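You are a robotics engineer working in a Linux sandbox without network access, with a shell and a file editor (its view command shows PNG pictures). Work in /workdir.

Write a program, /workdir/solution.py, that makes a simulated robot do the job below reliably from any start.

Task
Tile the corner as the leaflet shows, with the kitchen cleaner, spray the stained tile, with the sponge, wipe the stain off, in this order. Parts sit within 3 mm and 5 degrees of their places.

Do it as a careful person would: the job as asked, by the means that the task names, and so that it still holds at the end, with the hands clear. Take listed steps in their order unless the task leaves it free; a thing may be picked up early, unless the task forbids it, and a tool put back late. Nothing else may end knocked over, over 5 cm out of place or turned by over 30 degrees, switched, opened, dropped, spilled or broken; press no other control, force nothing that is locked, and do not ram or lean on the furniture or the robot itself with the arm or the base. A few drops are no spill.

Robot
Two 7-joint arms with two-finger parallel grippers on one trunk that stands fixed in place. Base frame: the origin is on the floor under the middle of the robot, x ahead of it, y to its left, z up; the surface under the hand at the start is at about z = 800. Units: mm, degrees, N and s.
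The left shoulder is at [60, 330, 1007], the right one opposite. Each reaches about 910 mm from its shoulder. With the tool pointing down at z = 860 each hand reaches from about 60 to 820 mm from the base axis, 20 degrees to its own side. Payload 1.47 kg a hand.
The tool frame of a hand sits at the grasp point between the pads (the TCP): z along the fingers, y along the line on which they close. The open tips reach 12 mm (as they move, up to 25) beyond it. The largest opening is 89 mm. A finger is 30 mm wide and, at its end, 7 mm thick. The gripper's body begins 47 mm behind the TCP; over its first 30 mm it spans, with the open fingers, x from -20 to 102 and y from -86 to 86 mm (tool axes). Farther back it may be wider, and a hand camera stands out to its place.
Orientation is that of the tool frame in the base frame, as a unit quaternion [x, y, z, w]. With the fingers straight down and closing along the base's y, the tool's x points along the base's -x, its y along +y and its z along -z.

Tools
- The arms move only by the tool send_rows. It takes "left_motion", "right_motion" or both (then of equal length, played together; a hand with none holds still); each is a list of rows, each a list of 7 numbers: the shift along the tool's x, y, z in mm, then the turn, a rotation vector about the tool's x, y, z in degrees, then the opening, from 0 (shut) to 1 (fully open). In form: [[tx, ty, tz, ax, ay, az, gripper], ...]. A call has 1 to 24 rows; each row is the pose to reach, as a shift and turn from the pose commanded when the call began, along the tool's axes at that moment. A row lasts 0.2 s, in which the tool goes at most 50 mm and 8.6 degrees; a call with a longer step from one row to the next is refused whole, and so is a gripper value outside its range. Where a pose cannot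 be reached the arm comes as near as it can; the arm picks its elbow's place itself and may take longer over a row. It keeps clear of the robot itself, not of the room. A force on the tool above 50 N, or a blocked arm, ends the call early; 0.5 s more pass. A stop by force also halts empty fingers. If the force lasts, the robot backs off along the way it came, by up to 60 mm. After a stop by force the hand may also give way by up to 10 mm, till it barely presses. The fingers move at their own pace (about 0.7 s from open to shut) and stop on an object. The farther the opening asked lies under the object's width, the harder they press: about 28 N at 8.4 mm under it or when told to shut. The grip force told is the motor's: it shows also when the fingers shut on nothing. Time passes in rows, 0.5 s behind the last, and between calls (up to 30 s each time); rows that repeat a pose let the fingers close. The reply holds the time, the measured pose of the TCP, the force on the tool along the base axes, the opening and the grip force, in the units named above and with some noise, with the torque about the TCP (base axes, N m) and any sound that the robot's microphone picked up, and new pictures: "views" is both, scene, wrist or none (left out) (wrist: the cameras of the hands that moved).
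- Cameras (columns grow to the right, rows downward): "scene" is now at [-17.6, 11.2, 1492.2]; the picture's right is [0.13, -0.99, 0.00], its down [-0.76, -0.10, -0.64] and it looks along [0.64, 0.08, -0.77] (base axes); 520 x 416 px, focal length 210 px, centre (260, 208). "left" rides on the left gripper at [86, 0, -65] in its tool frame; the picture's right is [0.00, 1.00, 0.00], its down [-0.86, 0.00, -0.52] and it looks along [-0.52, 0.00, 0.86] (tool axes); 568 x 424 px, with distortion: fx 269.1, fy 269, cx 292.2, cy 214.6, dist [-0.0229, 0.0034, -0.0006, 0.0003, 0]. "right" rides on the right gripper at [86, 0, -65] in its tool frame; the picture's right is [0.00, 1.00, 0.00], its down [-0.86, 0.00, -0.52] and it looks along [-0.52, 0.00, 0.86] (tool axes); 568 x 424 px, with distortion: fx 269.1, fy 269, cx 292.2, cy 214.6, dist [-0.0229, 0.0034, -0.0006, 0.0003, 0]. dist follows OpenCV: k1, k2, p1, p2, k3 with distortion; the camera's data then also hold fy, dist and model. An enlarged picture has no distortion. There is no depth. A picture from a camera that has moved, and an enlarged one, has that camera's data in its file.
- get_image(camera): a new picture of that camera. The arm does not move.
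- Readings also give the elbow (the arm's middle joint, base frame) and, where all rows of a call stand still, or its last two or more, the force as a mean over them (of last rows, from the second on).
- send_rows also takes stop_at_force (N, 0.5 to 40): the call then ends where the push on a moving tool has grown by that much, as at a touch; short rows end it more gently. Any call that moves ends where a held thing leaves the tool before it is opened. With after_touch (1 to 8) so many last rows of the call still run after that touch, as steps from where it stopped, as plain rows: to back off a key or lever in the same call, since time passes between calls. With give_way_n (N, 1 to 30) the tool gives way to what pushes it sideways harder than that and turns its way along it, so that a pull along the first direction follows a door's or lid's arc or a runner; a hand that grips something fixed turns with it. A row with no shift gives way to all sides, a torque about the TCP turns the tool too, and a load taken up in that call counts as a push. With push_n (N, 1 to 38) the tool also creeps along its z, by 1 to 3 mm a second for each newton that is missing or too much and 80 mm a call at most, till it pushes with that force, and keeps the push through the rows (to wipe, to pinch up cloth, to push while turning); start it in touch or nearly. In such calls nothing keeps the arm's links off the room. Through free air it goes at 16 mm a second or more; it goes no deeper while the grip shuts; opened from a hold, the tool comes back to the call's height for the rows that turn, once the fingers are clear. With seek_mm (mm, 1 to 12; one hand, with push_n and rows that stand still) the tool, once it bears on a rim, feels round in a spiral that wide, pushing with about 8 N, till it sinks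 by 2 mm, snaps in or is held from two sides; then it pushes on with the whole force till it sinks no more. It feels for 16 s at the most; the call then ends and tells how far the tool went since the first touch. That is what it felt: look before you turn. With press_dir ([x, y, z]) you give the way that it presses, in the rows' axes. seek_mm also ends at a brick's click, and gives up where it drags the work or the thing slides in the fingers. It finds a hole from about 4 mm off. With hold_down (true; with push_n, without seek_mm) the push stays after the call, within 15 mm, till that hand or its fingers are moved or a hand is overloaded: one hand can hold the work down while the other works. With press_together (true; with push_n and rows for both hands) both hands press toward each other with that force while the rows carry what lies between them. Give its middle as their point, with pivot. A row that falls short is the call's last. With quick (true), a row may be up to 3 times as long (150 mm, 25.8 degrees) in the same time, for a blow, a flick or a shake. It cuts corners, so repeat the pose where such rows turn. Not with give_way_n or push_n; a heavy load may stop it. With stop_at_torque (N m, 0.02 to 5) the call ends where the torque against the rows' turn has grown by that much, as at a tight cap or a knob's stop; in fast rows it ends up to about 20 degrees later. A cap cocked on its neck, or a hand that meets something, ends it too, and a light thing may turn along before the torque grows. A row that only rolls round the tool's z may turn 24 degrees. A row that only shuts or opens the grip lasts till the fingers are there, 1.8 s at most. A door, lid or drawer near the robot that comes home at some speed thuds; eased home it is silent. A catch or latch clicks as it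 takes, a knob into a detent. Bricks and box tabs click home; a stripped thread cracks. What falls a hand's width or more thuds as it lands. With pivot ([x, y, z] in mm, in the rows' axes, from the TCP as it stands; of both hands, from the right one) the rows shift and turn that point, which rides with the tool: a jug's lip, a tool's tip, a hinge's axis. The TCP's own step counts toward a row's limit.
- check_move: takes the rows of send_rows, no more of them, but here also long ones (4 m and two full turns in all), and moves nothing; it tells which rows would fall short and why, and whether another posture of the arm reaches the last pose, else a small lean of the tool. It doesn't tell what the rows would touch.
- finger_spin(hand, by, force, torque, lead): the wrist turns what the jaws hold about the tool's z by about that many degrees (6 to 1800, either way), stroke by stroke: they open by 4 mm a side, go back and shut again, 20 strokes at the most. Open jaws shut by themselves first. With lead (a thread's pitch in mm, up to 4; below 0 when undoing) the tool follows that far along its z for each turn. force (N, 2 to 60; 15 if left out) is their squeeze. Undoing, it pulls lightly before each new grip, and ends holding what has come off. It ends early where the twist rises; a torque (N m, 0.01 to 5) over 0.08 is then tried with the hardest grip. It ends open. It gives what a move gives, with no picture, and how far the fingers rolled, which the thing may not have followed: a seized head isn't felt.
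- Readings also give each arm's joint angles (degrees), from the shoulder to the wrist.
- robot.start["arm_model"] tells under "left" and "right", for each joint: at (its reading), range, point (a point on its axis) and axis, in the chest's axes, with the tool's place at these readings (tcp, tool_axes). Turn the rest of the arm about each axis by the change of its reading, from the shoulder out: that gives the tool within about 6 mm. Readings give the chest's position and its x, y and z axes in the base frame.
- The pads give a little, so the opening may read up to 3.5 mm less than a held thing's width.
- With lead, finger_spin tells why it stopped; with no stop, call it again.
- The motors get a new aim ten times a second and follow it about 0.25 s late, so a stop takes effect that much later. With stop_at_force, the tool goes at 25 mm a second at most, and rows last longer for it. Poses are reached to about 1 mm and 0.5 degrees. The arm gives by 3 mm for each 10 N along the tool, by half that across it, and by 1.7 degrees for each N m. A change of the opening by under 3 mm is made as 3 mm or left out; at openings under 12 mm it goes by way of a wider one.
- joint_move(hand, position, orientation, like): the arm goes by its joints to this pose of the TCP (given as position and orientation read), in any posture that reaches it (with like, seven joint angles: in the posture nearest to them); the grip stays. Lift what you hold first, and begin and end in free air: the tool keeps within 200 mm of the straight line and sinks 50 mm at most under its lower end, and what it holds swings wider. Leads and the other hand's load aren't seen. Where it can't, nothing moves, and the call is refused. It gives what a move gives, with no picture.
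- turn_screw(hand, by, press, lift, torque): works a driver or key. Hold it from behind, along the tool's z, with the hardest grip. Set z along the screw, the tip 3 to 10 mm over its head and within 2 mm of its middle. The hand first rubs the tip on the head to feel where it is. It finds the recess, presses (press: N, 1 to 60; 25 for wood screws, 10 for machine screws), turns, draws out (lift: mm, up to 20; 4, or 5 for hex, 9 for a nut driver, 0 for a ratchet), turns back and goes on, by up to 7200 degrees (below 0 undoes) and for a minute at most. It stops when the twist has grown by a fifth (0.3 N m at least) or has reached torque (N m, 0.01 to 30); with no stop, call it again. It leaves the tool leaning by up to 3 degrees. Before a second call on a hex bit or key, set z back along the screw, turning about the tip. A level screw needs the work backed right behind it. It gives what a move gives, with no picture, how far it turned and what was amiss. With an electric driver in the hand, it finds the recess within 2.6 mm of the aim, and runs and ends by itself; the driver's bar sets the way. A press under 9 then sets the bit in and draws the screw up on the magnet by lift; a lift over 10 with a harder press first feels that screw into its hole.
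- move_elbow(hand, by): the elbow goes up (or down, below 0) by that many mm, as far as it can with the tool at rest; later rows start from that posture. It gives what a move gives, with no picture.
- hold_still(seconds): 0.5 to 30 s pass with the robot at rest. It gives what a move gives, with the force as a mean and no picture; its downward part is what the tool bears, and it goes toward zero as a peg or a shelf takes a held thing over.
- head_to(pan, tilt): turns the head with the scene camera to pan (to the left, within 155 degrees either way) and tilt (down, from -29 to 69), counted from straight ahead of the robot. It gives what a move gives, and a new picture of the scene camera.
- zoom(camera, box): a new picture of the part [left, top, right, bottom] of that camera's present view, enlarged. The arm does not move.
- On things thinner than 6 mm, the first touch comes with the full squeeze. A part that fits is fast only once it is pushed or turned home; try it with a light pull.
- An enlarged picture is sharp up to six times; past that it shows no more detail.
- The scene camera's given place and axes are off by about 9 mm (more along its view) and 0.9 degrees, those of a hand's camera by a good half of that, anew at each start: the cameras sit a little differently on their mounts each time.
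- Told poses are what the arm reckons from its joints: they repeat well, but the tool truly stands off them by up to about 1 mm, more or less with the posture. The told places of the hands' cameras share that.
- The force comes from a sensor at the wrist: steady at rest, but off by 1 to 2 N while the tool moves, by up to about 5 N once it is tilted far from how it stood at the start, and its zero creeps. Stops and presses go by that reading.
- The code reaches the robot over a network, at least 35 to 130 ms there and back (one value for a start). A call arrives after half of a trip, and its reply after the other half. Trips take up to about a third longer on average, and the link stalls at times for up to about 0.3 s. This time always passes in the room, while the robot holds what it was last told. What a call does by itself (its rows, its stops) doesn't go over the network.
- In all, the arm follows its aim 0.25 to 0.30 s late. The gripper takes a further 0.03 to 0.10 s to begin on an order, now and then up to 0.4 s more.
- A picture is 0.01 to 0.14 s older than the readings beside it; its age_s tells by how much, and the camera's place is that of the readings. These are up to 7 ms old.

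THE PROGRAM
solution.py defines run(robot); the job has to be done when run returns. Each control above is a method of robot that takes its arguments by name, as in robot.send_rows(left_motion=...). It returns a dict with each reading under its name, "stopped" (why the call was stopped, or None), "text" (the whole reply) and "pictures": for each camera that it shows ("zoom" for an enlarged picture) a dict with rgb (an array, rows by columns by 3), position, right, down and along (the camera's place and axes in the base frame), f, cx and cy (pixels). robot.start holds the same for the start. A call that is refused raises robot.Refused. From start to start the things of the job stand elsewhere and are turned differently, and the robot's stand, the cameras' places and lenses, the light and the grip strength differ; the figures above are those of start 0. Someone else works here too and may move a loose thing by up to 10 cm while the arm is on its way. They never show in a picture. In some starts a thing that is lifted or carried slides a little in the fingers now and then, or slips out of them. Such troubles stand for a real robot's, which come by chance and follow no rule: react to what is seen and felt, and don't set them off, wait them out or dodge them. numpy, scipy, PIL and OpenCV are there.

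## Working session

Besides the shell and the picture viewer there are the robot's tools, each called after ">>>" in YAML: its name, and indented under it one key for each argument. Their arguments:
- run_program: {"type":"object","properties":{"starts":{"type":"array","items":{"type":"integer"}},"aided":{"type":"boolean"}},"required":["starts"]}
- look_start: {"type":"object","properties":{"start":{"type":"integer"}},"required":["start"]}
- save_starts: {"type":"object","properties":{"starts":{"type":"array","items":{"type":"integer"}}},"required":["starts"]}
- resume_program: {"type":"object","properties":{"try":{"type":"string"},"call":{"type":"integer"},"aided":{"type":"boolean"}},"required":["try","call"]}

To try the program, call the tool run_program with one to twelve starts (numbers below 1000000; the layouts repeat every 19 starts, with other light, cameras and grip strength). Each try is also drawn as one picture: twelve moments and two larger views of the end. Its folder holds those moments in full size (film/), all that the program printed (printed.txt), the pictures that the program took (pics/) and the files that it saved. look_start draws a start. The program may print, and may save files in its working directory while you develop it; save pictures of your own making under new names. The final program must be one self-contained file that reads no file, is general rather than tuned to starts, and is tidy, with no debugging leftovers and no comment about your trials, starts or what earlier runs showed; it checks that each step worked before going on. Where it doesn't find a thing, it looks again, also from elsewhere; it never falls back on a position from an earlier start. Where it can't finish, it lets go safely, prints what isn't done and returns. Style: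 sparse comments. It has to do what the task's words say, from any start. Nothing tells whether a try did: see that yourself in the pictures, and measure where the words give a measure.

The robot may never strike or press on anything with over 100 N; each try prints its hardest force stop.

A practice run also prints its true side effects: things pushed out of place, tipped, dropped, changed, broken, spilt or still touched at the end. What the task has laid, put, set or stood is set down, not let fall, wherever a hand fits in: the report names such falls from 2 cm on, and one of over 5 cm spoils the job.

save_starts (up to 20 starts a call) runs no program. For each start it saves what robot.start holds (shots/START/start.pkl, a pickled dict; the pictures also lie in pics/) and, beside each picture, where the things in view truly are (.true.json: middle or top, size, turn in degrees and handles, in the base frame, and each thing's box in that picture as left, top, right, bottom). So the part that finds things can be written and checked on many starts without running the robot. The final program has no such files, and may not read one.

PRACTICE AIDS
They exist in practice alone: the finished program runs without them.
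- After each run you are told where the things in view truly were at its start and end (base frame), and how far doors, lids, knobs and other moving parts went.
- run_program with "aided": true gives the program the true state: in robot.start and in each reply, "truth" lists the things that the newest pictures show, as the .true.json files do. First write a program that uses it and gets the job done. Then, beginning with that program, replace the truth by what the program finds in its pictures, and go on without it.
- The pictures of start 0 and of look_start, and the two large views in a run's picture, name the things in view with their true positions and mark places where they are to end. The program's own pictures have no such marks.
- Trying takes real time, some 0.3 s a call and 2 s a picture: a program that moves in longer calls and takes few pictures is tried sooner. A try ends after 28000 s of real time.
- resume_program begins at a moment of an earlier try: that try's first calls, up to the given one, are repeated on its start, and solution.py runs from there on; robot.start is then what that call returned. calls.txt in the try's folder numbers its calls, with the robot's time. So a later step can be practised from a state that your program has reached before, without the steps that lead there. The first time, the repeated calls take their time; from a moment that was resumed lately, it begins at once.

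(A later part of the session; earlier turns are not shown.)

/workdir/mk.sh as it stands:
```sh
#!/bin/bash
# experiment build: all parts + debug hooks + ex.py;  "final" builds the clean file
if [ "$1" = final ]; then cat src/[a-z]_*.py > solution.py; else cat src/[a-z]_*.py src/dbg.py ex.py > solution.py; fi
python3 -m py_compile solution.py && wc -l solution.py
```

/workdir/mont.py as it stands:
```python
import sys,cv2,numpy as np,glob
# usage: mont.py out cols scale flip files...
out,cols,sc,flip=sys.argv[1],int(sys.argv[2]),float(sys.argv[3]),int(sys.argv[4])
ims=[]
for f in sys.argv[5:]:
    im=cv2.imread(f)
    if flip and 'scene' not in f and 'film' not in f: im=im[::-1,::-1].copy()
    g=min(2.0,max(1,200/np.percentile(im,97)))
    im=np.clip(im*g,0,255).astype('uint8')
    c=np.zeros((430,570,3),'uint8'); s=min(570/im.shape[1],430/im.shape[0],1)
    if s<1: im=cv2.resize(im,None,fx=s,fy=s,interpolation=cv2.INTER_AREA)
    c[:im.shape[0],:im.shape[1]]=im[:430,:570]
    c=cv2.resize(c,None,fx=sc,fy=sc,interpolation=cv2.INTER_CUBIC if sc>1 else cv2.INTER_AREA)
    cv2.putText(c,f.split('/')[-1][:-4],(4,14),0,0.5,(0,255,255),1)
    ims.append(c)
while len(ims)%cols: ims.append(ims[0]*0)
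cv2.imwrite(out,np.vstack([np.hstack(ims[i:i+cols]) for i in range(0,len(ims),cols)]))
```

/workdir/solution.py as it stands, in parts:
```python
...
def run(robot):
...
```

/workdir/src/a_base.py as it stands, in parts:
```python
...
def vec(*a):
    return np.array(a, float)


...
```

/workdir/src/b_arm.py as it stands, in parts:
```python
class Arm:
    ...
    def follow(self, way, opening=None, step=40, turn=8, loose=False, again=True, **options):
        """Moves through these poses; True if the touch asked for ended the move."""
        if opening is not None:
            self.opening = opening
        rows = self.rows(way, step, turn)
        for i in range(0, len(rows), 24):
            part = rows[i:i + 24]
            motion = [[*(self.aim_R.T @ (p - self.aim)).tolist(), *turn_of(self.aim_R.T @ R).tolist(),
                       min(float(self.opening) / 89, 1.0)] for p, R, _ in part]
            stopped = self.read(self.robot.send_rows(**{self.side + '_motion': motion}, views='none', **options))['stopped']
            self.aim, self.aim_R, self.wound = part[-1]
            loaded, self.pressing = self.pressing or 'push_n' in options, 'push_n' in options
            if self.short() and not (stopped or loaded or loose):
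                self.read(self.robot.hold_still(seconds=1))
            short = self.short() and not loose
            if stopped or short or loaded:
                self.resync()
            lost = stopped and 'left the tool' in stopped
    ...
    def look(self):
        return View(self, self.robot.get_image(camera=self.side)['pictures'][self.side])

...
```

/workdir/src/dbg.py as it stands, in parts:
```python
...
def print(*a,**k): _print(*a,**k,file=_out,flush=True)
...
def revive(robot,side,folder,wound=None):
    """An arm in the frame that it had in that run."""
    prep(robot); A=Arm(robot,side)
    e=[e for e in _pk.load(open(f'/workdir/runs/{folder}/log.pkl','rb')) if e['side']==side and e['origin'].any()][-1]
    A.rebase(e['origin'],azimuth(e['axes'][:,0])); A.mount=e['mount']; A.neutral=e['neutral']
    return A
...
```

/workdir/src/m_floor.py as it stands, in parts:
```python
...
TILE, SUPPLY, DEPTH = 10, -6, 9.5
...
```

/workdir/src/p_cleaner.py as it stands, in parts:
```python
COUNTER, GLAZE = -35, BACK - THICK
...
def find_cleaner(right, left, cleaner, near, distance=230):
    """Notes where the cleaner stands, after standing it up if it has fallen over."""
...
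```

>>> run_program:
  starts: [341,352,353,354,355,356,357,358,359,360,361,363]

```text
start 341: the program ran to its end; ended at 1167 s after 584 calls; force stops 0; side effects: none; picture: runs/128_start341/film.png
truly, at the start (base frame, mm): white floor tile middle [335.0, 235.0, 824.0], turned 0.0 degrees; white floor tile middle [308.0, 105.0, 824.0], turned -90.0 degrees; white floor tile middle [308.0, -189.0, 824.0], turned -90.0 degrees; white floor tile middle [308.0, -336.0, 824.0], turned -90.0 degrees; grey floor tile middle [482.0, 215.0, 824.0], turned 0.0 degrees; grey floor tile middle [482.0, 285.0, 824.0], turned 0.0 degrees; grey floor tile middle [308.0, -42.0, 824.0], turned -90.0 degrees; skirting tile middle [529.0, -336.0, 863.0], turned -90.0 degrees; stained tile middle [385.0, -336.0, 863.0], turned -90.0 degrees; skirting tile middle [433.0, -336.0, 863.0], turned -90.0 degrees; skirting tile middle [481.0, -336.0, 863.0], turned -90.0 degrees; kitchen cleaner middle [819.0, -416.0, 935.0], turned -82.0 degrees; sponge middle [664.0, -371.0, 816.0]; corner panel middle [456.0, -40.0, 873.0], turned -90.0 degrees; tiling leaflet middle [469.0, -675.0, 933.0], turned -110.0 degrees; tiling board middle [405.0, -60.0, 816.0], turned -90.0 degrees
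truly, at the end (base frame, mm): white floor tile middle [450.0, 111.0, 840.0], turned -180.0 degrees; white floor tile middle [451.0, 53.0, 840.0], turned 180.0 degrees; white floor tile middle [450.0, -179.0, 840.0], turned 0.0 degrees; white floor tile middle [450.0, -121.0, 840.0], turned 0.0 degrees; grey floor tile middle [489.0, -34.0, 840.0], turned -90.0 degrees; grey floor tile middle [451.0, -34.0, 840.0], turned -90.0 degrees; grey floor tile middle [412.0, -34.0, 840.0], turned -90.0 degrees; skirting tile middle [450.0, -215.0, 873.0], turned 180.0 degrees; stained tile middle [515.0, -34.0, 873.0], turned -90.0 degrees; skirting tile middle [515.0, 82.0, 873.0], turned -90.0 degrees; kitchen cleaner middle [821.0, -416.0, 935.0], turned -82.0 degrees; sponge middle [664.0, -371.0, 816.0]; tiling leaflet middle [469.0, -675.0, 933.0], turned -110.0 degrees
truly, parts that move: blue trigger turns from 0 (shut) to 30 (open) degrees: -0 at the start, -0 to -0 on the way, -0 at the end; left double base unit door turns from 0 (shut) to 108 (open) degrees: 0 at the start, 0 to 0 on the way, 0 at the end; top drawer slides from 0 (shut) to 475 (open) mm: 0 at the start, 0 to 0 on the way, 0 at the end; kitchen cleaner trigger turns from 0 (shut) to 20 (open) degrees: -0 at the start, -0 to 20 on the way, -0 at the end; soap dispenser pump slides from 0 (shut) to 13 (open) mm: -0 at the start, -0 to -0 on the way, -0 at the end

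start 352: the program ran to its end; ended at 1064 s after 540 calls; force stops 0; side effects: none; picture: runs/128_start352/film.png
truly, at the start (base frame, mm): white floor tile middle [285.0, 285.0, 824.0], turned 0.0 degrees; white floor tile middle [258.0, 155.0, 824.0], turned -90.0 degrees; white floor tile middle [258.0, -139.0, 824.0], turned -90.0 degrees; white floor tile middle [258.0, -286.0, 824.0], turned -90.0 degrees; grey floor tile middle [432.0, 265.0, 824.0], turned 0.0 degrees; grey floor tile middle [432.0, 335.0, 824.0], turned 0.0 degrees; grey floor tile middle [258.0, 8.0, 824.0], turned -90.0 degrees; skirting tile middle [479.0, -286.0, 863.0], turned -90.0 degrees; stained tile middle [335.0, -286.0, 863.0], turned -90.0 degrees; skirting tile middle [383.0, -286.0, 863.0], turned -90.0 degrees; skirting tile middle [431.0, -286.0, 863.0], turned -90.0 degrees; kitchen cleaner middle [841.0, -432.0, 935.0], turned 151.0 degrees; sponge middle [655.0, -316.0, 816.0]; corner panel middle [406.0, 10.0, 873.0], turned -90.0 degrees; tiling board middle [355.0, -10.0, 816.0], turned -90.0 degrees; spray head middle [721.0, -28.0, 945.0], turned -97.0 degrees
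truly, at the end (base frame, mm): white floor tile middle [401.0, 160.0, 840.0], turned 180.0 degrees; white floor tile middle [401.0, 102.0, 840.0], turned 180.0 degrees; white floor tile middle [401.0, -129.0, 840.0], turned 0.0 degrees; white floor tile middle [400.0, -71.0, 840.0], turned 0.0 degrees; grey floor tile middle [440.0, 16.0, 840.0], turned -90.0 degrees; grey floor tile middle [400.0, 16.0, 840.0], turned -90.0 degrees; grey floor tile middle [362.0, 16.0, 840.0], turned -90.0 degrees; skirting tile middle [401.0, -165.0, 873.0], turned 180.0 degrees; stained tile middle [465.0, 16.0, 873.0], turned -90.0 degrees; skirting tile middle [465.0, 132.0, 873.0], turned -90.0 degrees; skirting tile middle [465.0, -100.0, 873.0], turned -90.0 degrees; kitchen cleaner middle [842.0, -430.0, 935.0], turned 151.0 degrees; sponge middle [656.0, -317.0, 816.0]; tiling leaflet middle [414.0, -627.0, 933.0], turned -111.0 degrees
truly, parts that move: blue trigger turns from 0 (shut) to 30 (open) degrees: -0 at the start, -0 to -0 on the way, -0 at the end; left double base unit door turns from 0 (shut) to 108 (open) degrees: 0 at the start, 0 to 0 on the way, 0 at the end; top drawer slides from 0 (shut) to 475 (open) mm: 0 at the start, 0 to 0 on the way, 0 at the end; second drawer slides from 0 (shut) to 475 (open) mm: 0 at the start, 0 to 0 on the way, 0 at the end; soap dispenser pump slides from 0 (shut) to 13 (open) mm: -0 at the start, -0 to -0 on the way, -0 at the end; kitchen cleaner trigger turns from 0 (shut) to 20 (open) degrees: -0 at the start, -0 to 20 on the way, -0 at the end

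start 353: the program ran to its end; ended at 1145 s after 573 calls; force stops 0; side effects: none; picture: runs/128_start353/film.png
truly, at the start (base frame, mm): white floor tile middle [285.0, 285.0, 824.0], turned 0.0 degrees; white floor tile middle [258.0, 155.0, 824.0], turned -90.0 degrees; white floor tile middle [258.0, -139.0, 824.0], turned -90.0 degrees; white floor tile middle [258.0, -286.0, 824.0], turned -90.0 degrees; grey floor tile middle [432.0, 265.0, 824.0], turned 0.0 degrees; grey floor tile middle [432.0, 335.0, 824.0], turned 0.0 degrees; grey floor tile middle [258.0, 8.0, 824.0], turned -90.0 degrees; skirting tile middle [479.0, -286.0, 863.0], turned -90.0 degrees; stained tile middle [335.0, -286.0, 863.0], turned -90.0 degrees; skirting tile middle [383.0, -286.0, 863.0], turned -90.0 degrees; skirting tile middle [431.0, -286.0, 863.0], turned -90.0 degrees; kitchen cleaner middle [821.0, -425.0, 935.0], turned -46.0 degrees; sponge middle [630.0, -310.0, 816.0]; corner panel middle [406.0, 10.0, 873.0], turned -90.0 degrees; blue nozzle middle [728.0, 23.0, 1068.0], turned to 0.0 degrees (shut 0.0, open 90.0); tiling board middle [355.0, -10.0, 816.0], turned -90.0 degrees
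truly, at the end (base frame, mm): white floor tile middle [400.0, 160.0, 840.0], turned 180.0 degrees; white floor tile middle [400.0, 103.0, 840.0], turned 180.0 degrees; white floor tile middle [400.0, -129.0, 840.0], turned 0.0 degrees; white floor tile middle [400.0, -71.0, 840.0], turned 0.0 degrees; grey floor tile middle [440.0, 16.0, 840.0], turned -90.0 degrees; grey floor tile middle [401.0, 16.0, 840.0], turned -90.0 degrees; grey floor tile middle [362.0, 16.0, 840.0], turned -90.0 degrees; skirting tile middle [400.0, -165.0, 873.0], turned 180.0 degrees; stained tile middle [465.0, 16.0, 873.0], turned -90.0 degrees; skirting tile middle [465.0, 132.0, 873.0], turned -90.0 degrees; skirting tile middle [465.0, -100.0, 873.0], turned -90.0 degrees; kitchen cleaner middle [825.0, -427.0, 935.0], turned -46.0 degrees; sponge middle [629.0, -308.0, 816.0]; tiling leaflet middle [419.0, -625.0, 933.0], turned -110.0 degrees
truly, parts that move: blue nozzle turns from 0 (shut) to 90 (open) degrees: 0 at the start, 0 to 0 on the way, 0 at the end; blue trigger turns from 0 (shut) to 30 (open) degrees: -0 at the start, -0 to -0 on the way, -0 at the end; left double base unit door turns from 0 (shut) to 108 (open) degrees: 0 at the start, 0 to 0 on the way, 0 at the end; top drawer slides from 0 (shut) to 475 (open) mm: 0 at the start, 0 to 0 on the way, 0 at the end; second drawer slides from 0 (shut) to 475 (open) mm: 0 at the start, 0 to 0 on the way, 0 at the end; kitchen cleaner trigger turns from 0 (shut) to 20 (open) degrees: -0 at the start, -0 to 20 on the way, -0 at the end; soap dispenser pump slides from 0 (shut) to 13 (open) mm: -0 at the start, -0 to -0 on the way, -0 at the end

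start 354: the program ran to its end; ended at 1079 s after 546 calls; force stops 0; side effects: none; picture: runs/128_start354/film.png
truly, at the start (base frame, mm): white floor tile middle [285.0, 285.0, 824.0], turned 0.0 degrees; white floor tile middle [258.0, 155.0, 824.0], turned -90.0 degrees; white floor tile middle [258.0, -139.0, 824.0], turned -90.0 degrees; white floor tile middle [258.0, -286.0, 824.0], turned -90.0 degrees; grey floor tile middle [432.0, 265.0, 824.0], turned 0.0 degrees; grey floor tile middle [432.0, 335.0, 824.0], turned 0.0 degrees; grey floor tile middle [258.0, 8.0, 824.0], turned -90.0 degrees; skirting tile middle [479.0, -286.0, 863.0], turned -90.0 degrees; stained tile middle [335.0, -286.0, 863.0], turned -90.0 degrees; skirting tile middle [383.0, -286.0, 863.0], turned -90.0 degrees; skirting tile middle [431.0, -286.0, 863.0], turned -90.0 degrees; kitchen cleaner middle [778.0, -427.0, 935.0], turned -76.0 degrees; sponge middle [617.0, -307.0, 816.0]; corner panel middle [406.0, 10.0, 873.0], turned -90.0 degrees; tiling board middle [355.0, -10.0, 816.0], turned -90.0 degrees; spray head middle [721.0, -28.0, 945.0], turned -97.0 degrees
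truly, at the end (base frame, mm): white floor tile middle [400.0, 161.0, 840.0], turned 180.0 degrees; white floor tile middle [400.0, 103.0, 840.0], turned 180.0 degrees; white floor tile middle [401.0, -128.0, 840.0], turned 0.0 degrees; white floor tile middle [400.0, -71.0, 840.0], turned 0.0 degrees; grey floor tile middle [440.0, 16.0, 840.0], turned -90.0 degrees; grey floor tile middle [401.0, 16.0, 840.0], turned -90.0 degrees; grey floor tile middle [362.0, 16.0, 840.0], turned -90.0 degrees; skirting tile middle [401.0, -164.0, 873.0], turned 180.0 degrees; skirting tile middle [465.0, -100.0, 873.0], turned -90.0 degrees; kitchen cleaner middle [781.0, -424.0, 935.0], turned -75.0 degrees; sponge middle [616.0, -306.0, 816.0]; tiling leaflet middle [419.0, -625.0, 933.0], turned -110.0 degrees
truly, parts that move: blue trigger turns from 0 (shut) to 30 (open) degrees: -0 at the start, -0 to -0 on the way, -0 at the end; left double base unit door turns from 0 (shut) to 108 (open) degrees: 0 at the start, 0 to 0 on the way, 0 at the end; top drawer slides from 0 (shut) to 475 (open) mm: 0 at the start, 0 to 0 on the way, 0 at the end; soap dispenser pump slides from 0 (shut) to 13 (open) mm: -0 at the start, -0 to -0 on the way, -0 at the end; kitchen cleaner trigger turns from 0 (shut) to 20 (open) degrees: -0 at the start, -0 to 20 on the way, -0 at the end

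start 355: the program ran to its end; ended at 1194 s after 572 calls; force stops 0; side effects: none; picture: runs/128_start355/film.png
truly, at the start (base frame, mm): white floor tile middle [285.0, 235.0, 824.0], turned 0.0 degrees; white floor tile middle [258.0, 105.0, 824.0], turned -90.0 degrees; white floor tile middle [258.0, -189.0, 824.0], turned -90.0 degrees; white floor tile middle [258.0, -336.0, 824.0], turned -90.0 degrees; grey floor tile middle [432.0, 215.0, 824.0], turned 0.0 degrees; grey floor tile middle [432.0, 285.0, 824.0], turned 0.0 degrees; grey floor tile middle [258.0, -42.0, 824.0], turned -90.0 degrees; skirting tile middle [479.0, -336.0, 863.0], turned -90.0 degrees; stained tile middle [335.0, -336.0, 863.0], turned -90.0 degrees; skirting tile middle [383.0, -336.0, 863.0], turned -90.0 degrees; skirting tile middle [431.0, -336.0, 863.0], turned -90.0 degrees; kitchen cleaner middle [768.0, -386.0, 935.0], turned -79.0 degrees; sponge middle [623.0, -355.0, 816.0]; corner panel middle [406.0, -40.0, 873.0], turned -90.0 degrees; tiling board middle [355.0, -60.0, 816.0], turned -90.0 degrees; tiling leaflet middle [419.0, -675.0, 933.0], turned -110.0 degrees
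truly, at the end (base frame, mm): white floor tile middle [401.0, 110.0, 840.0], turned 180.0 degrees; white floor tile middle [401.0, 52.0, 840.0], turned 180.0 degrees; white floor tile middle [401.0, -179.0, 840.0], turned 0.0 degrees; white floor tile middle [400.0, -121.0, 840.0], turned 0.0 degrees; grey floor tile middle [401.0, -34.0, 840.0], turned -90.0 degrees; grey floor tile middle [362.0, -34.0, 840.0], turned -90.0 degrees; skirting tile middle [401.0, -215.0, 873.0], turned 180.0 degrees; stained tile middle [465.0, -34.0, 873.0], turned -90.0 degrees; skirting tile middle [465.0, 82.0, 873.0], turned -90.0 degrees; kitchen cleaner middle [768.0, -385.0, 935.0], turned -79.0 degrees; sponge middle [624.0, -355.0, 816.0]; tiling leaflet middle [419.0, -675.0, 933.0], turned -110.0 degrees
truly, parts that move: blue trigger turns from 0 (shut) to 30 (open) degrees: -0 at the start, -0 to -0 on the way, -0 at the end; kitchen cleaner trigger turns from 0 (shut) to 20 (open) degrees: -0 at the start, -0 to 20 on the way, -0 at the end; left double base unit door turns from 0 (shut) to 108 (open) degrees: 0 at the start, 0 to 0 on the way, 0 at the end; top drawer slides from 0 (shut) to 475 (open) mm: 0 at the start, 0 to 0 on the way, 0 at the end; soap dispenser pump slides from 0 (shut) to 13 (open) mm: -0 at the start, -0 to -0 on the way, -0 at the end

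start 356: the program ran to its end; ended at 1039 s after 528 calls; force stops 0; side effects: none; picture: runs/128_start356/film.png
truly, at the start (base frame, mm): white floor tile middle [285.0, 385.0, 824.0], turned 0.0 degrees; white floor tile middle [258.0, 255.0, 824.0], turned -90.0 degrees; white floor tile middle [258.0, -39.0, 824.0], turned -90.0 degrees; white floor tile middle [258.0, -186.0, 824.0], turned -90.0 degrees; grey floor tile middle [432.0, 365.0, 824.0], turned 0.0 degrees; grey floor tile middle [432.0, 435.0, 824.0], turned 0.0 degrees; grey floor tile middle [258.0, 108.0, 824.0], turned -90.0 degrees; skirting tile middle [479.0, -186.0, 863.0], turned -90.0 degrees; stained tile middle [335.0, -186.0, 863.0], turned -90.0 degrees; skirting tile middle [383.0, -186.0, 863.0], turned -90.0 degrees; skirting tile middle [431.0, -186.0, 863.0], turned -90.0 degrees; kitchen cleaner middle [819.0, -347.0, 935.0], turned 4.0 degrees; sponge middle [728.0, -227.0, 816.0]; corner panel middle [406.0, 110.0, 873.0], turned -90.0 degrees; tiling board middle [355.0, 90.0, 816.0], turned -90.0 degrees; spray head middle [721.0, 72.0, 945.0], turned -97.0 degrees
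truly, at the end (base frame, mm): white floor tile middle [401.0, 260.0, 840.0], turned 180.0 degrees; white floor tile middle [400.0, 203.0, 840.0], turned -180.0 degrees; white floor tile middle [401.0, -29.0, 840.0], turned 0.0 degrees; white floor tile middle [400.0, 29.0, 840.0], turned 0.0 degrees; grey floor tile middle [439.0, 116.0, 840.0], turned -90.0 degrees; grey floor tile middle [400.0, 116.0, 840.0], turned -90.0 degrees; grey floor tile middle [362.0, 116.0, 840.0], turned -90.0 degrees; skirting tile middle [401.0, -65.0, 873.0], turned 180.0 degrees; stained tile middle [465.0, 116.0, 873.0], turned -90.0 degrees; skirting tile middle [465.0, 232.0, 873.0], turned -90.0 degrees; skirting tile middle [465.0, 0.0, 873.0], turned -90.0 degrees; kitchen cleaner middle [818.0, -346.0, 935.0], turned 3.0 degrees; sponge middle [727.0, -228.0, 816.0]; tiling leaflet middle [419.0, -525.0, 933.0], turned -110.0 degrees
truly, parts that move: blue nozzle turns from 0 (shut) to 90 (open) degrees: 0 at the start, 0 to 0 on the way, 0 at the end; left double base unit door turns from 0 (shut) to 108 (open) degrees: 0 at the start, 0 to 0 on the way, 0 at the end; top drawer slides from 0 (shut) to 475 (open) mm: 0 at the start, 0 to 0 on the way, 0 at the end; second drawer slides from 0 (shut) to 475 (open) mm: 0 at the start, 0 to 0 on the way, 0 at the end; blue trigger turns from 0 (shut) to 30 (open) degrees: -0 at the start, -0 to -0 on the way, -0 at the end; kitchen cleaner trigger turns from 0 (shut) to 20 (open) degrees: -0 at the start, -0 to 20 on the way, -0 at the end; soap dispenser pump slides from 0 (shut) to 13 (open) mm: -0 at the start, -0 to -0 on the way, -0 at the end

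start 357: the program ran to its end; ended at 1081 s after 552 calls; force stops 0; side effects: none; picture: runs/128_start357/film.png
truly, at the start (base frame, mm): white floor tile middle [285.0, 335.0, 824.0], turned 0.0 degrees; white floor tile middle [258.0, 205.0, 824.0], turned -90.0 degrees; white floor tile middle [258.0, -89.0, 824.0], turned -90.0 degrees; white floor tile middle [258.0, -236.0, 824.0], turned -90.0 degrees; grey floor tile middle [432.0, 315.0, 824.0], turned 0.0 degrees; grey floor tile middle [432.0, 385.0, 824.0], turned 0.0 degrees; grey floor tile middle [258.0, 58.0, 824.0], turned -90.0 degrees; skirting tile middle [479.0, -236.0, 863.0], turned -90.0 degrees; stained tile middle [335.0, -236.0, 863.0], turned -90.0 degrees; skirting tile middle [383.0, -236.0, 863.0], turned -90.0 degrees; skirting tile middle [431.0, -236.0, 863.0], turned -90.0 degrees; kitchen cleaner middle [785.0, -398.0, 935.0], turned 14.0 degrees; sponge middle [657.0, -269.0, 816.0]; corner panel middle [406.0, 60.0, 873.0], turned -90.0 degrees; tiling board middle [355.0, 40.0, 816.0], turned -90.0 degrees; blue nozzle middle [728.0, 73.0, 1068.0], turned to 0.0 degrees (shut 0.0, open 90.0)
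truly, at the end (base frame, mm): white floor tile middle [400.0, 211.0, 840.0], turned 180.0 degrees; white floor tile middle [400.0, 153.0, 840.0], turned -180.0 degrees; white floor tile middle [400.0, -79.0, 840.0], turned 0.0 degrees; white floor tile middle [400.0, -21.0, 840.0], turned 0.0 degrees; grey floor tile middle [439.0, 66.0, 840.0], turned -90.0 degrees; grey floor tile middle [401.0, 66.0, 840.0], turned -90.0 degrees; grey floor tile middle [361.0, 66.0, 840.0], turned -90.0 degrees; skirting tile middle [401.0, -115.0, 873.0], turned -180.0 degrees; stained tile middle [465.0, 66.0, 873.0], turned -90.0 degrees; skirting tile middle [465.0, 182.0, 873.0], turned -90.0 degrees; skirting tile middle [465.0, -50.0, 873.0], turned -90.0 degrees; kitchen cleaner middle [784.0, -398.0, 935.0], turned 14.0 degrees; sponge middle [653.0, -270.0, 816.0]; tiling leaflet middle [420.0, -575.0, 933.0], turned -110.0 degrees
truly, parts that move: blue nozzle turns from 0 (shut) to 90 (open) degrees: 0 at the start, 0 to 0 on the way, 0 at the end; left double base unit door turns from 0 (shut) to 108 (open) degrees: 0 at the start, 0 to 0 on the way, 0 at the end; blue trigger turns from 0 (shut) to 30 (open) degrees: -0 at the start, -0 to -0 on the way, -0 at the end; kitchen cleaner trigger turns from 0 (shut) to 20 (open) degrees: -0 at the start, -0 to 20 on the way, -0 at the end; soap dispenser pump slides from 0 (shut) to 13 (open) mm: -0 at the start, -0 to -0 on the way, -0 at the end

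start 358: the program ran to its end; ended at 1016 s after 498 calls; force stops 0; side effects: none; picture: runs/128_start358/film.png
truly, at the start (base frame, mm): white floor tile middle [385.0, 385.0, 824.0], turned 0.0 degrees; white floor tile middle [358.0, 255.0, 824.0], turned -90.0 degrees; white floor tile middle [358.0, -39.0, 824.0], turned -90.0 degrees; white floor tile middle [358.0, -186.0, 824.0], turned -90.0 degrees; grey floor tile middle [532.0, 365.0, 824.0], turned 0.0 degrees; grey floor tile middle [532.0, 435.0, 824.0], turned 0.0 degrees; grey floor tile middle [358.0, 108.0, 824.0], turned -90.0 degrees; skirting tile middle [579.0, -186.0, 863.0], turned -90.0 degrees; stained tile middle [435.0, -186.0, 863.0], turned -90.0 degrees; skirting tile middle [483.0, -186.0, 863.0], turned -90.0 degrees; skirting tile middle [531.0, -186.0, 863.0], turned -90.0 degrees; kitchen cleaner middle [858.0, -205.0, 935.0], turned 120.0 degrees; sponge middle [687.0, -197.0, 816.0]; corner panel middle [506.0, 110.0, 873.0], turned -90.0 degrees; tiling board middle [455.0, 90.0, 816.0], turned -90.0 degrees; tiling leaflet middle [519.0, -526.0, 933.0], turned -110.0 degrees
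truly, at the end (base frame, mm): white floor tile middle [501.0, 260.0, 840.0], turned -180.0 degrees; white floor tile middle [501.0, 203.0, 840.0], turned 180.0 degrees; white floor tile middle [501.0, -29.0, 840.0], turned 0.0 degrees; white floor tile middle [500.0, 29.0, 840.0], turned 0.0 degrees; grey floor tile middle [539.0, 116.0, 840.0], turned -90.0 degrees; grey floor tile middle [500.0, 116.0, 840.0], turned -90.0 degrees; grey floor tile middle [462.0, 116.0, 840.0], turned -90.0 degrees; skirting tile middle [501.0, -65.0, 873.0], turned 180.0 degrees; stained tile middle [565.0, 116.0, 873.0], turned -90.0 degrees; skirting tile middle [565.0, 231.0, 873.0], turned -90.0 degrees; skirting tile middle [565.0, 0.0, 873.0], turned -90.0 degrees; kitchen cleaner middle [859.0, -207.0, 935.0], turned 119.0 degrees; sponge middle [688.0, -196.0, 816.0]; tiling leaflet middle [519.0, -526.0, 933.0], turned -110.0 degrees
truly, parts that move: left double base unit door turns from 0 (shut) to 108 (open) degrees: 0 at the start, 0 to 0 on the way, 0 at the end; top drawer slides from 0 (shut) to 475 (open) mm: 0 at the start, 0 to 0 on the way, 0 at the end; blue trigger turns from 0 (shut) to 30 (open) degrees: -0 at the start, -0 to -0 on the way, -0 at the end; second drawer slides from 0 (shut) to 475 (open) mm: 0 at the start, 0 to 0 on the way, 0 at the end; kitchen cleaner trigger turns from 0 (shut) to 20 (open) degrees: -0 at the start, -0 to 20 on the way, -0 at the end; soap dispenser pump slides from 0 (shut) to 13 (open) mm: -0 at the start, -0 to -0 on the way, -0 at the end

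start 359: the program ran to its end; ended at 1181 s after 587 calls; force stops 0; side effects: none; picture: runs/128_start359/film.png
truly, at the start (base frame, mm): white floor tile middle [335.0, 235.0, 824.0], turned 0.0 degrees; white floor tile middle [308.0, 105.0, 824.0], turned -90.0 degrees; white floor tile middle [308.0, -189.0, 824.0], turned -90.0 degrees; white floor tile middle [308.0, -336.0, 824.0], turned -90.0 degrees; grey floor tile middle [482.0, 215.0, 824.0], turned 0.0 degrees; grey floor tile middle [482.0, 285.0, 824.0], turned 0.0 degrees; grey floor tile middle [308.0, -42.0, 824.0], turned -90.0 degrees; skirting tile middle [529.0, -336.0, 863.0], turned -90.0 degrees; stained tile middle [385.0, -336.0, 863.0], turned -90.0 degrees; skirting tile middle [433.0, -336.0, 863.0], turned -90.0 degrees; skirting tile middle [481.0, -336.0, 863.0], turned -90.0 degrees; kitchen cleaner middle [801.0, -349.0, 935.0], turned 86.0 degrees; sponge middle [620.0, -346.0, 816.0]; corner panel middle [456.0, -40.0, 873.0], turned -90.0 degrees; tiling board middle [405.0, -60.0, 816.0], turned -90.0 degrees; blue nozzle middle [778.0, -27.0, 1068.0], turned to 0.0 degrees (shut 0.0, open 90.0)
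truly, at the end (base frame, mm): white floor tile middle [450.0, 111.0, 840.0], turned 180.0 degrees; white floor tile middle [451.0, 53.0, 840.0], turned 180.0 degrees; white floor tile middle [451.0, -178.0, 840.0], turned 0.0 degrees; white floor tile middle [450.0, -121.0, 840.0], turned 0.0 degrees; grey floor tile middle [490.0, -34.0, 840.0], turned -90.0 degrees; grey floor tile middle [451.0, -34.0, 840.0], turned -90.0 degrees; grey floor tile middle [412.0, -34.0, 840.0], turned -90.0 degrees; skirting tile middle [451.0, -215.0, 873.0], turned 180.0 degrees; stained tile middle [515.0, -34.0, 873.0], turned -90.0 degrees; skirting tile middle [515.0, 82.0, 873.0], turned -90.0 degrees; skirting tile middle [515.0, -150.0, 873.0], turned -90.0 degrees; kitchen cleaner middle [800.0, -350.0, 935.0], turned 84.0 degrees; sponge middle [621.0, -345.0, 816.0]; tiling leaflet middle [469.0, -675.0, 933.0], turned -110.0 degrees
truly, parts that move: blue nozzle turns from 0 (shut) to 90 (open) degrees: 0 at the start, 0 to 0 on the way, 0 at the end; kitchen cleaner trigger turns from 0 (shut) to 20 (open) degrees: -0 at the start, -0 to 20 on the way, -0 at the end; left double base unit door turns from 0 (shut) to 108 (open) degrees: 0 at the start, 0 to 0 on the way, 0 at the end; blue trigger turns from 0 (shut) to 30 (open) degrees: -0 at the start, -0 to -0 on the way, -0 at the end; soap dispenser pump slides from 0 (shut) to 13 (open) mm: -0 at the start, -0 to -0 on the way, -0 at the end

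start 360: the program ran to its end; ended at 1087 s after 557 calls; force stops 0; side effects: none; picture: runs/128_start360/film.png
truly, at the start (base frame, mm): white floor tile middle [335.0, 235.0, 824.0], turned 0.0 degrees; white floor tile middle [308.0, 105.0, 824.0], turned -90.0 degrees; white floor tile middle [308.0, -189.0, 824.0], turned -90.0 degrees; white floor tile middle [308.0, -336.0, 824.0], turned -90.0 degrees; grey floor tile middle [482.0, 215.0, 824.0], turned 0.0 degrees; grey floor tile middle [482.0, 285.0, 824.0], turned 0.0 degrees; grey floor tile middle [308.0, -42.0, 824.0], turned -90.0 degrees; skirting tile middle [529.0, -336.0, 863.0], turned -90.0 degrees; stained tile middle [385.0, -336.0, 863.0], turned -90.0 degrees; skirting tile middle [433.0, -336.0, 863.0], turned -90.0 degrees; skirting tile middle [481.0, -336.0, 863.0], turned -90.0 degrees; kitchen cleaner middle [819.0, -416.0, 935.0], turned -82.0 degrees; sponge middle [664.0, -371.0, 816.0]; corner panel middle [456.0, -40.0, 873.0], turned -90.0 degrees; tiling board middle [405.0, -60.0, 816.0], turned -90.0 degrees; spray head middle [771.0, -78.0, 945.0], turned -97.0 degrees
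truly, at the end (base frame, mm): white floor tile middle [451.0, 111.0, 840.0], turned -180.0 degrees; white floor tile middle [451.0, 53.0, 840.0], turned 180.0 degrees; white floor tile middle [450.0, -179.0, 840.0], turned 0.0 degrees; white floor tile middle [450.0, -121.0, 840.0], turned 0.0 degrees; grey floor tile middle [490.0, -34.0, 840.0], turned -90.0 degrees; grey floor tile middle [450.0, -34.0, 840.0], turned -90.0 degrees; grey floor tile middle [412.0, -34.0, 840.0], turned -90.0 degrees; skirting tile middle [451.0, -215.0, 873.0], turned 180.0 degrees; stained tile middle [515.0, -34.0, 873.0], turned -90.0 degrees; skirting tile middle [515.0, 82.0, 873.0], turned -90.0 degrees; skirting tile middle [515.0, -150.0, 873.0], turned -90.0 degrees; kitchen cleaner middle [819.0, -415.0, 935.0], turned -82.0 degrees; sponge middle [663.0, -373.0, 816.0]; tiling leaflet middle [469.0, -675.0, 933.0], turned -110.0 degrees
truly, parts that move: blue trigger turns from 0 (shut) to 30 (open) degrees: -0 at the start, -0 to -0 on the way, -0 at the end; left double base unit door turns from 0 (shut) to 108 (open) degrees: 0 at the start, 0 to 0 on the way, 0 at the end; top drawer slides from 0 (shut) to 475 (open) mm: 0 at the start, 0 to 0 on the way, 0 at the end; second drawer slides from 0 (shut) to 475 (open) mm: 0 at the start, 0 to 0 on the way, 0 at the end; kitchen cleaner trigger turns from 0 (shut) to 20 (open) degrees: -0 at the start, -0 to 20 on the way, -0 at the end; soap dispenser pump slides from 0 (shut) to 13 (open) mm: -0 at the start, -0 to -0 on the way, -0 at the end

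start 361: the program ran to its end; ended at 1030 s after 533 calls; force stops 0; side effects: none; picture: runs/128_start361/film.png
truly, at the start (base frame, mm): white floor tile middle [285.0, 435.0, 824.0], turned 0.0 degrees; white floor tile middle [258.0, 305.0, 824.0], turned -90.0 degrees; white floor tile middle [258.0, 11.0, 824.0], turned -90.0 degrees; white floor tile middle [258.0, -136.0, 824.0], turned -90.0 degrees; grey floor tile middle [432.0, 415.0, 824.0], turned 0.0 degrees; grey floor tile middle [432.0, 485.0, 824.0], turned 0.0 degrees; grey floor tile middle [258.0, 158.0, 824.0], turned -90.0 degrees; skirting tile middle [479.0, -136.0, 863.0], turned -90.0 degrees; stained tile middle [335.0, -136.0, 863.0], turned -90.0 degrees; skirting tile middle [383.0, -136.0, 863.0], turned -90.0 degrees; skirting tile middle [431.0, -136.0, 863.0], turned -90.0 degrees; kitchen cleaner middle [779.0, -246.0, 935.0], turned -78.0 degrees; sponge middle [586.0, -158.0, 816.0]; corner panel middle [406.0, 160.0, 873.0], turned -90.0 degrees; tiling board middle [355.0, 140.0, 816.0], turned -90.0 degrees; spray head middle [721.0, 122.0, 945.0], turned -97.0 degrees
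truly, at the end (base frame, mm): white floor tile middle [400.0, 311.0, 840.0], turned -180.0 degrees; white floor tile middle [400.0, 253.0, 840.0], turned -180.0 degrees; white floor tile middle [400.0, 21.0, 840.0], turned 0.0 degrees; white floor tile middle [400.0, 79.0, 840.0], turned 0.0 degrees; grey floor tile middle [439.0, 166.0, 840.0], turned -90.0 degrees; grey floor tile middle [401.0, 166.0, 840.0], turned -90.0 degrees; grey floor tile middle [362.0, 166.0, 840.0], turned -90.0 degrees; skirting tile middle [401.0, -15.0, 873.0], turned 180.0 degrees; stained tile middle [465.0, 165.0, 873.0], turned -90.0 degrees; skirting tile middle [465.0, 282.0, 873.0], turned -90.0 degrees; skirting tile middle [465.0, 50.0, 873.0], turned -90.0 degrees; kitchen cleaner middle [780.0, -244.0, 935.0], turned -76.0 degrees; sponge middle [584.0, -159.0, 816.0]; tiling leaflet middle [419.0, -475.0, 933.0], turned -110.0 degrees
truly, parts that move: left double base unit door turns from 0 (shut) to 108 (open) degrees: 0 at the start, 0 to 0 on the way, 0 at the end; second drawer slides from 0 (shut) to 475 (open) mm: 0 at the start, 0 to 0 on the way, 0 at the end; kitchen cleaner trigger turns from 0 (shut) to 20 (open) degrees: -0 at the start, -0 to 20 on the way, -0 at the end; soap dispenser pump slides from 0 (shut) to 13 (open) mm: -0 at the start, -0 to -0 on the way, -0 at the end

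start 363: the program ran to its end; ended at 1252 s after 624 calls; force stops 0; side effects: none; picture: runs/128_start363/film.png
truly, at the start (base frame, mm): white floor tile middle [385.0, 335.0, 824.0], turned 0.0 degrees; white floor tile middle [358.0, 205.0, 824.0], turned -90.0 degrees; white floor tile middle [358.0, -89.0, 824.0], turned -90.0 degrees; white floor tile middle [358.0, -236.0, 824.0], turned -90.0 degrees; grey floor tile middle [532.0, 315.0, 824.0], turned 0.0 degrees; grey floor tile middle [532.0, 385.0, 824.0], turned 0.0 degrees; grey floor tile middle [358.0, 58.0, 824.0], turned -90.0 degrees; skirting tile middle [579.0, -236.0, 863.0], turned -90.0 degrees; stained tile middle [435.0, -236.0, 863.0], turned -90.0 degrees; skirting tile middle [483.0, -236.0, 863.0], turned -90.0 degrees; skirting tile middle [531.0, -236.0, 863.0], turned -90.0 degrees; kitchen cleaner middle [886.0, -303.0, 935.0], turned 90.0 degrees; sponge middle [757.0, -279.0, 816.0]; corner panel middle [506.0, 60.0, 873.0], turned -90.0 degrees; tiling board middle [455.0, 40.0, 816.0], turned -90.0 degrees
truly, at the end (base frame, mm): white floor tile middle [501.0, 211.0, 840.0], turned -180.0 degrees; white floor tile middle [501.0, 152.0, 840.0], turned -180.0 degrees; white floor tile middle [501.0, -79.0, 840.0], turned 0.0 degrees; white floor tile middle [500.0, -21.0, 840.0], turned 0.0 degrees; grey floor tile middle [540.0, 66.0, 840.0], turned -90.0 degrees; grey floor tile middle [501.0, 66.0, 840.0], turned -90.0 degrees; grey floor tile middle [462.0, 66.0, 840.0], turned -90.0 degrees; skirting tile middle [500.0, -115.0, 873.0], turned 180.0 degrees; stained tile middle [565.0, 66.0, 873.0], turned -90.0 degrees; skirting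 tile middle [565.0, 181.0, 873.0], turned -90.0 degrees; skirting tile middle [565.0, -51.0, 873.0], turned -90.0 degrees; kitchen cleaner middle [888.0, -302.0, 935.0], turned 91.0 degrees; sponge middle [755.0, -280.0, 816.0]; tiling leaflet middle [516.0, -576.0, 933.0], turned -111.0 degrees
truly, parts that move: blue nozzle turns from 0 (shut) to 90 (open) degrees: 0 at the start, 0 to 0 on the way, 0 at the end; left double base unit door turns from 0 (shut) to 108 (open) degrees: 0 at the start, 0 to 0 on the way, 0 at the end; second drawer slides from 0 (shut) to 475 (open) mm: 0 at the start, 0 to 0 on the way, 0 at the end; blue trigger turns from 0 (shut) to 30 (open) degrees: -0 at the start, -0 to -0 on the way, -0 at the end; kitchen cleaner trigger turns from 0 (shut) to 20 (open) degrees: -0 at the start, -0 to 20 on the way, -0 at the end; soap dispenser pump slides from 0 (shut) to 13 (open) mm: -0 at the start, -0 to -0 on the way, -0 at the end
```

```bash
cd /workdir; cmp solution.py final_128.py && echo same; wc -c runs/128_start*/printed.txt | tail -1; python3 - <<'E'
import glob,subprocess
S=[341,352,353,354,355,356,357,358,359,360,361,363]
fs=[sorted(glob.glob(f'/workdir/runs/128_start{s}/pics/*_right.png'))[-1] for s in S]
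subprocess.run(['python3','/workdir/mont.py','/workdir/v/a.png','4','0.62','1',*fs])
for s in S:
    L=[l.split() for l in open(f'/workdir/runs/128_start{s}/calls.txt') if l[0].isdigit()]
    P=glob.glob(f'/workdir/runs/128_start{s}/pics/*.png')
    print(s,len(L),'left',sum('left' in p for p in P),'right',sum('right' in p for p in P))
E
ls runs/128_start355/film
```

```text
same
0 total
341 584 left 17 right 36
352 540 left 17 right 31
353 573 left 17 right 35
354 546 left 17 right 36
355 572 left 17 right 35
356 528 left 17 right 36
357 552 left 17 right 35
358 498 left 17 right 32
359 587 left 17 right 35
360 557 left 17 right 36
361 533 left 17 right 36
363 624 left 17 right 31
00_0s.png
01_35s.png
02_86s.png
03_129s.png
04_184s.png
05_294s.png
06_409s.png
07_626s.png
08_732s.png
09_859s.png
10_1060s.png
11_1194s.png
```

View /workdir/v/a.png

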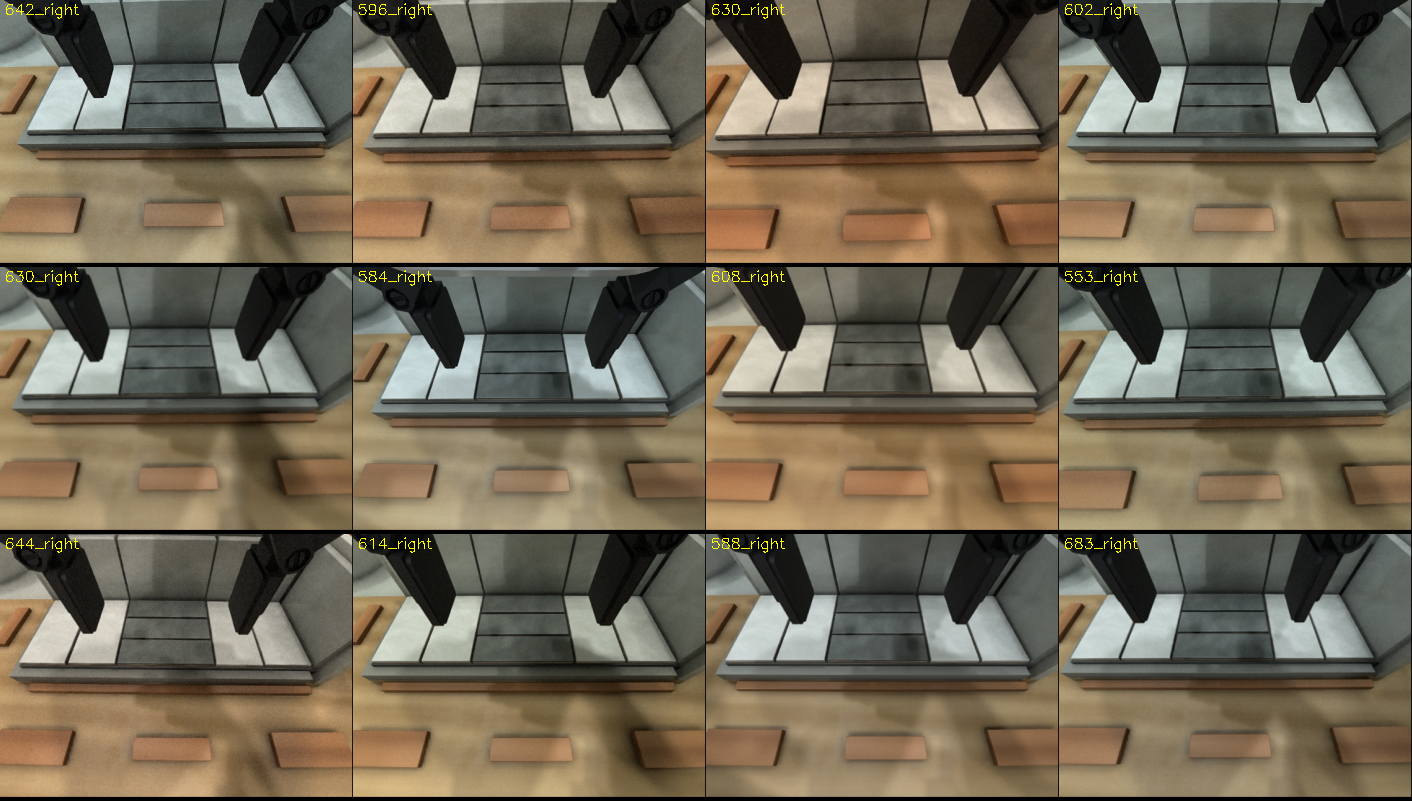

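```bash
cd /workdir && grep -a -A3 "DROP 9" runs/122_start304/dbg.txt | cut -c1-120; grep -a "sight_cleaner" runs/122_start304/dbg.txt | sed 's/q\[.*\]//' | sed -n 5,12p; awk '$2>1355 && $2<1405' runs/122_start304/calls.txt | tr '\n' ';' | sed 's/send_rows/sr/g;s/get_image/IMG/g;s/ s / /g'
cat > ex.py <<'E'
_run=run
def run(robot):
    global Arm, find_work, tile_floors, tile_walls, spray_stain, print
    A=revive(robot,'right','114_start304'); Lf=revive(robot,'left','114_start304')
    def spray_stain(right,left,c):
        c.p=vec(-6,-100,TILE); c.home=(vec(380,-414,COUNTER),102)
        with suppress(Lost): find_cleaner(right,left,c,c.p)
    find_work=tile_floors=tile_walls=lambda *a:None
    src=_run.__globals__; keep=src['Arm']
    class Pick(keep):
        def __new__(cls,robot,side): return A if side=='right' else Lf
    src['Arm']=Pick
    try: _run(robot)
    except Exception:
        import traceback; _print(traceback.format_exc())
E
./mk.sh
```

```text
   DROP 9 [  62.8 -172.8  347.9] 19 -95.0 42
   spot_cleaner None
   spot_cleaner None
   spot_cleaner None
  sight_cleaner ([ -10.  -102.2   10. ] 118.90)  t1175.2
  sight_cleaner None  t1227.3
  sight_cleaner ([  4.9 -78.1  10. ] 18.65)  t1341.2
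  sight_cleaner ([  6.9 -99.2  10. ] 116.92)  t1371.0
  sight_cleaner None  t1417.5
  sight_cleaner None  t1574.3
  sight_cleaner None  t1704.2
  sight_cleaner None  t1828.1
666 1356.4 sr;667 1361.1 sr;668 1362.3 sr;669 1363.1 sr;670 1363.8 sr;671 1365.8 sr;672 1366.8 sr;673 1368.8 sr;674 1368.8 IMG;675 1371.0 sr;676 1371.0 IMG;677 1374.8 joint_move;678 1376.2 sr;679 1379.8 sr;680 1381.3 sr;681 1383.1 sr;682 1386.9 sr;683 1387.7 sr;684 1389.8 sr;685 1391.2 sr;686 1393.3 sr;687 1393.4 IMG;688 1396.2 sr;689 1396.2 IMG;690 1401.5 sr;691 1401.5 IMG;692 1403.5 sr;693 1403.6 IMG;2055 solution.py
```

>>> resume_program:
  try: "122_start304"
  call: 685
  aided: true

```text
start 304: the program ran to its end; ended at 2121 s after 362 calls; force stops 0; side effects: sprayer tipped; sprayer was pushed out of place; picture: runs/129_start304/film.png
truly, at the start (base frame, mm): white floor tile middle [285.0, 435.0, 824.0], turned 0.0 degrees; white floor tile middle [258.0, 305.0, 824.0], turned -90.0 degrees; white floor tile middle [258.0, 11.0, 824.0], turned -90.0 degrees; white floor tile middle [258.0, -136.0, 824.0], turned -90.0 degrees; grey floor tile middle [432.0, 415.0, 824.0], turned 0.0 degrees; grey floor tile middle [432.0, 485.0, 824.0], turned 0.0 degrees; grey floor tile middle [258.0, 158.0, 824.0], turned -90.0 degrees; skirting tile middle [479.0, -136.0, 863.0], turned -90.0 degrees; stained tile middle [335.0, -136.0, 863.0], turned -90.0 degrees; skirting tile middle [383.0, -136.0, 863.0], turned -90.0 degrees; skirting tile middle [431.0, -136.0, 863.0], turned -90.0 degrees; kitchen cleaner middle [779.0, -246.0, 935.0], turned -78.0 degrees; sponge middle [586.0, -158.0, 816.0]; corner panel middle [406.0, 160.0, 873.0], turned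 -90.0 degrees; blue nozzle middle [728.0, 173.0, 1068.0], turned to 0.0 degrees (shut 0.0, open 90.0); spray head middle [721.0, 122.0, 945.0], turned -97.0 degrees
truly, at the end (base frame, mm): white floor tile middle [402.0, 311.0, 840.0], turned 180.0 degrees; white floor tile middle [402.0, 253.0, 840.0], turned 180.0 degrees; white floor tile middle [402.0, 21.0, 840.0], turned 0.0 degrees; white floor tile middle [402.0, 79.0, 840.0], turned 0.0 degrees; grey floor tile middle [440.0, 167.0, 840.0], turned -90.0 degrees; grey floor tile middle [402.0, 167.0, 840.0], turned -90.0 degrees; grey floor tile middle [363.0, 167.0, 840.0], turned -90.0 degrees; skirting tile middle [401.0, -14.0, 873.0], turned 180.0 degrees; stained tile middle [466.0, 166.0, 873.0], turned -90.0 degrees; skirting tile middle [466.0, 282.0, 873.0], turned -90.0 degrees; skirting tile middle [465.0, 50.0, 873.0], turned -90.0 degrees; kitchen cleaner middle [662.0, 64.0, 853.0], turned -33.0 degrees; sponge middle [583.0, -160.0, 816.0]; tiling leaflet middle [419.0, -475.0, 933.0], turned -110.0 degrees
truly, parts that move: blue nozzle turns from 0 (shut) to 90 (open) degrees: 0 at the start, 0 to 0 on the way, 0 at the end; kitchen cleaner trigger turns from 0 (shut) to 20 (open) degrees: -0 at the start, -0 to -0 on the way, -0 at the end; blue trigger turns from 0 (shut) to 30 (open) degrees: -0 at the start, -0 to -0 on the way, -0 at the end; soap dispenser pump slides from 0 (shut) to 13 (open) mm: -0 at the start, -0 to -0 on the way, -0 at the end
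```

```bash
cd /workdir && cp final_128.py solution.py && cmp solution.py final_128.py && echo restored; cat runs/129_start304/printed.txt; grep -a "RAISED\|wipe_stain\|scrub\| stain \|Not done\|stand_cleaner" runs/129_start304/dbg.txt | sed 's/ q.*//' | cut -c1-170; grep -n "open(\|truth\|pickle\|import " solution.py
```

```text
restored
    feel True 0.7  scrub None [-26.5  -0.3  62.4] w 43.7 4.8 F [ 1.4 -0.9 -0.5]
 wipe_stain None [  83.5 -356.6  260.5] w 88.9 0.1 F [ 1.8 -1.3 -1.2]
 stain 218
    feel True -1.0  scrub None [-24.9  -1.1  62.7] w 43.7 4.7 F [ 1.4 -0.4 -0.4]
 wipe_stain None [  84.7 -358.6  260.6] w 88.9 0.0 F [ 1.7 -0.7 -0.9]
 stain 216
    feel True 1.0  scrub None [-25.6  -0.3  63.4] w 43.7 5.3 F [ 1.7 -0.5 -0.7]
 wipe_stain None [  83.3 -357.5  260.6] w 88.9 0.0 F [ 2.2 -0.8 -0.8]
 stain 214
Not done: spraying and wiping the stain, putting the cleaner back (the stain would not come off).
2:from contextlib import suppress
3:from dataclasses import dataclass, replace
4:from itertools import product
6:import cv2
7:import numpy as np
8:from scipy import ndimage, optimize
9:from scipy.spatial.transform import Rotation
```

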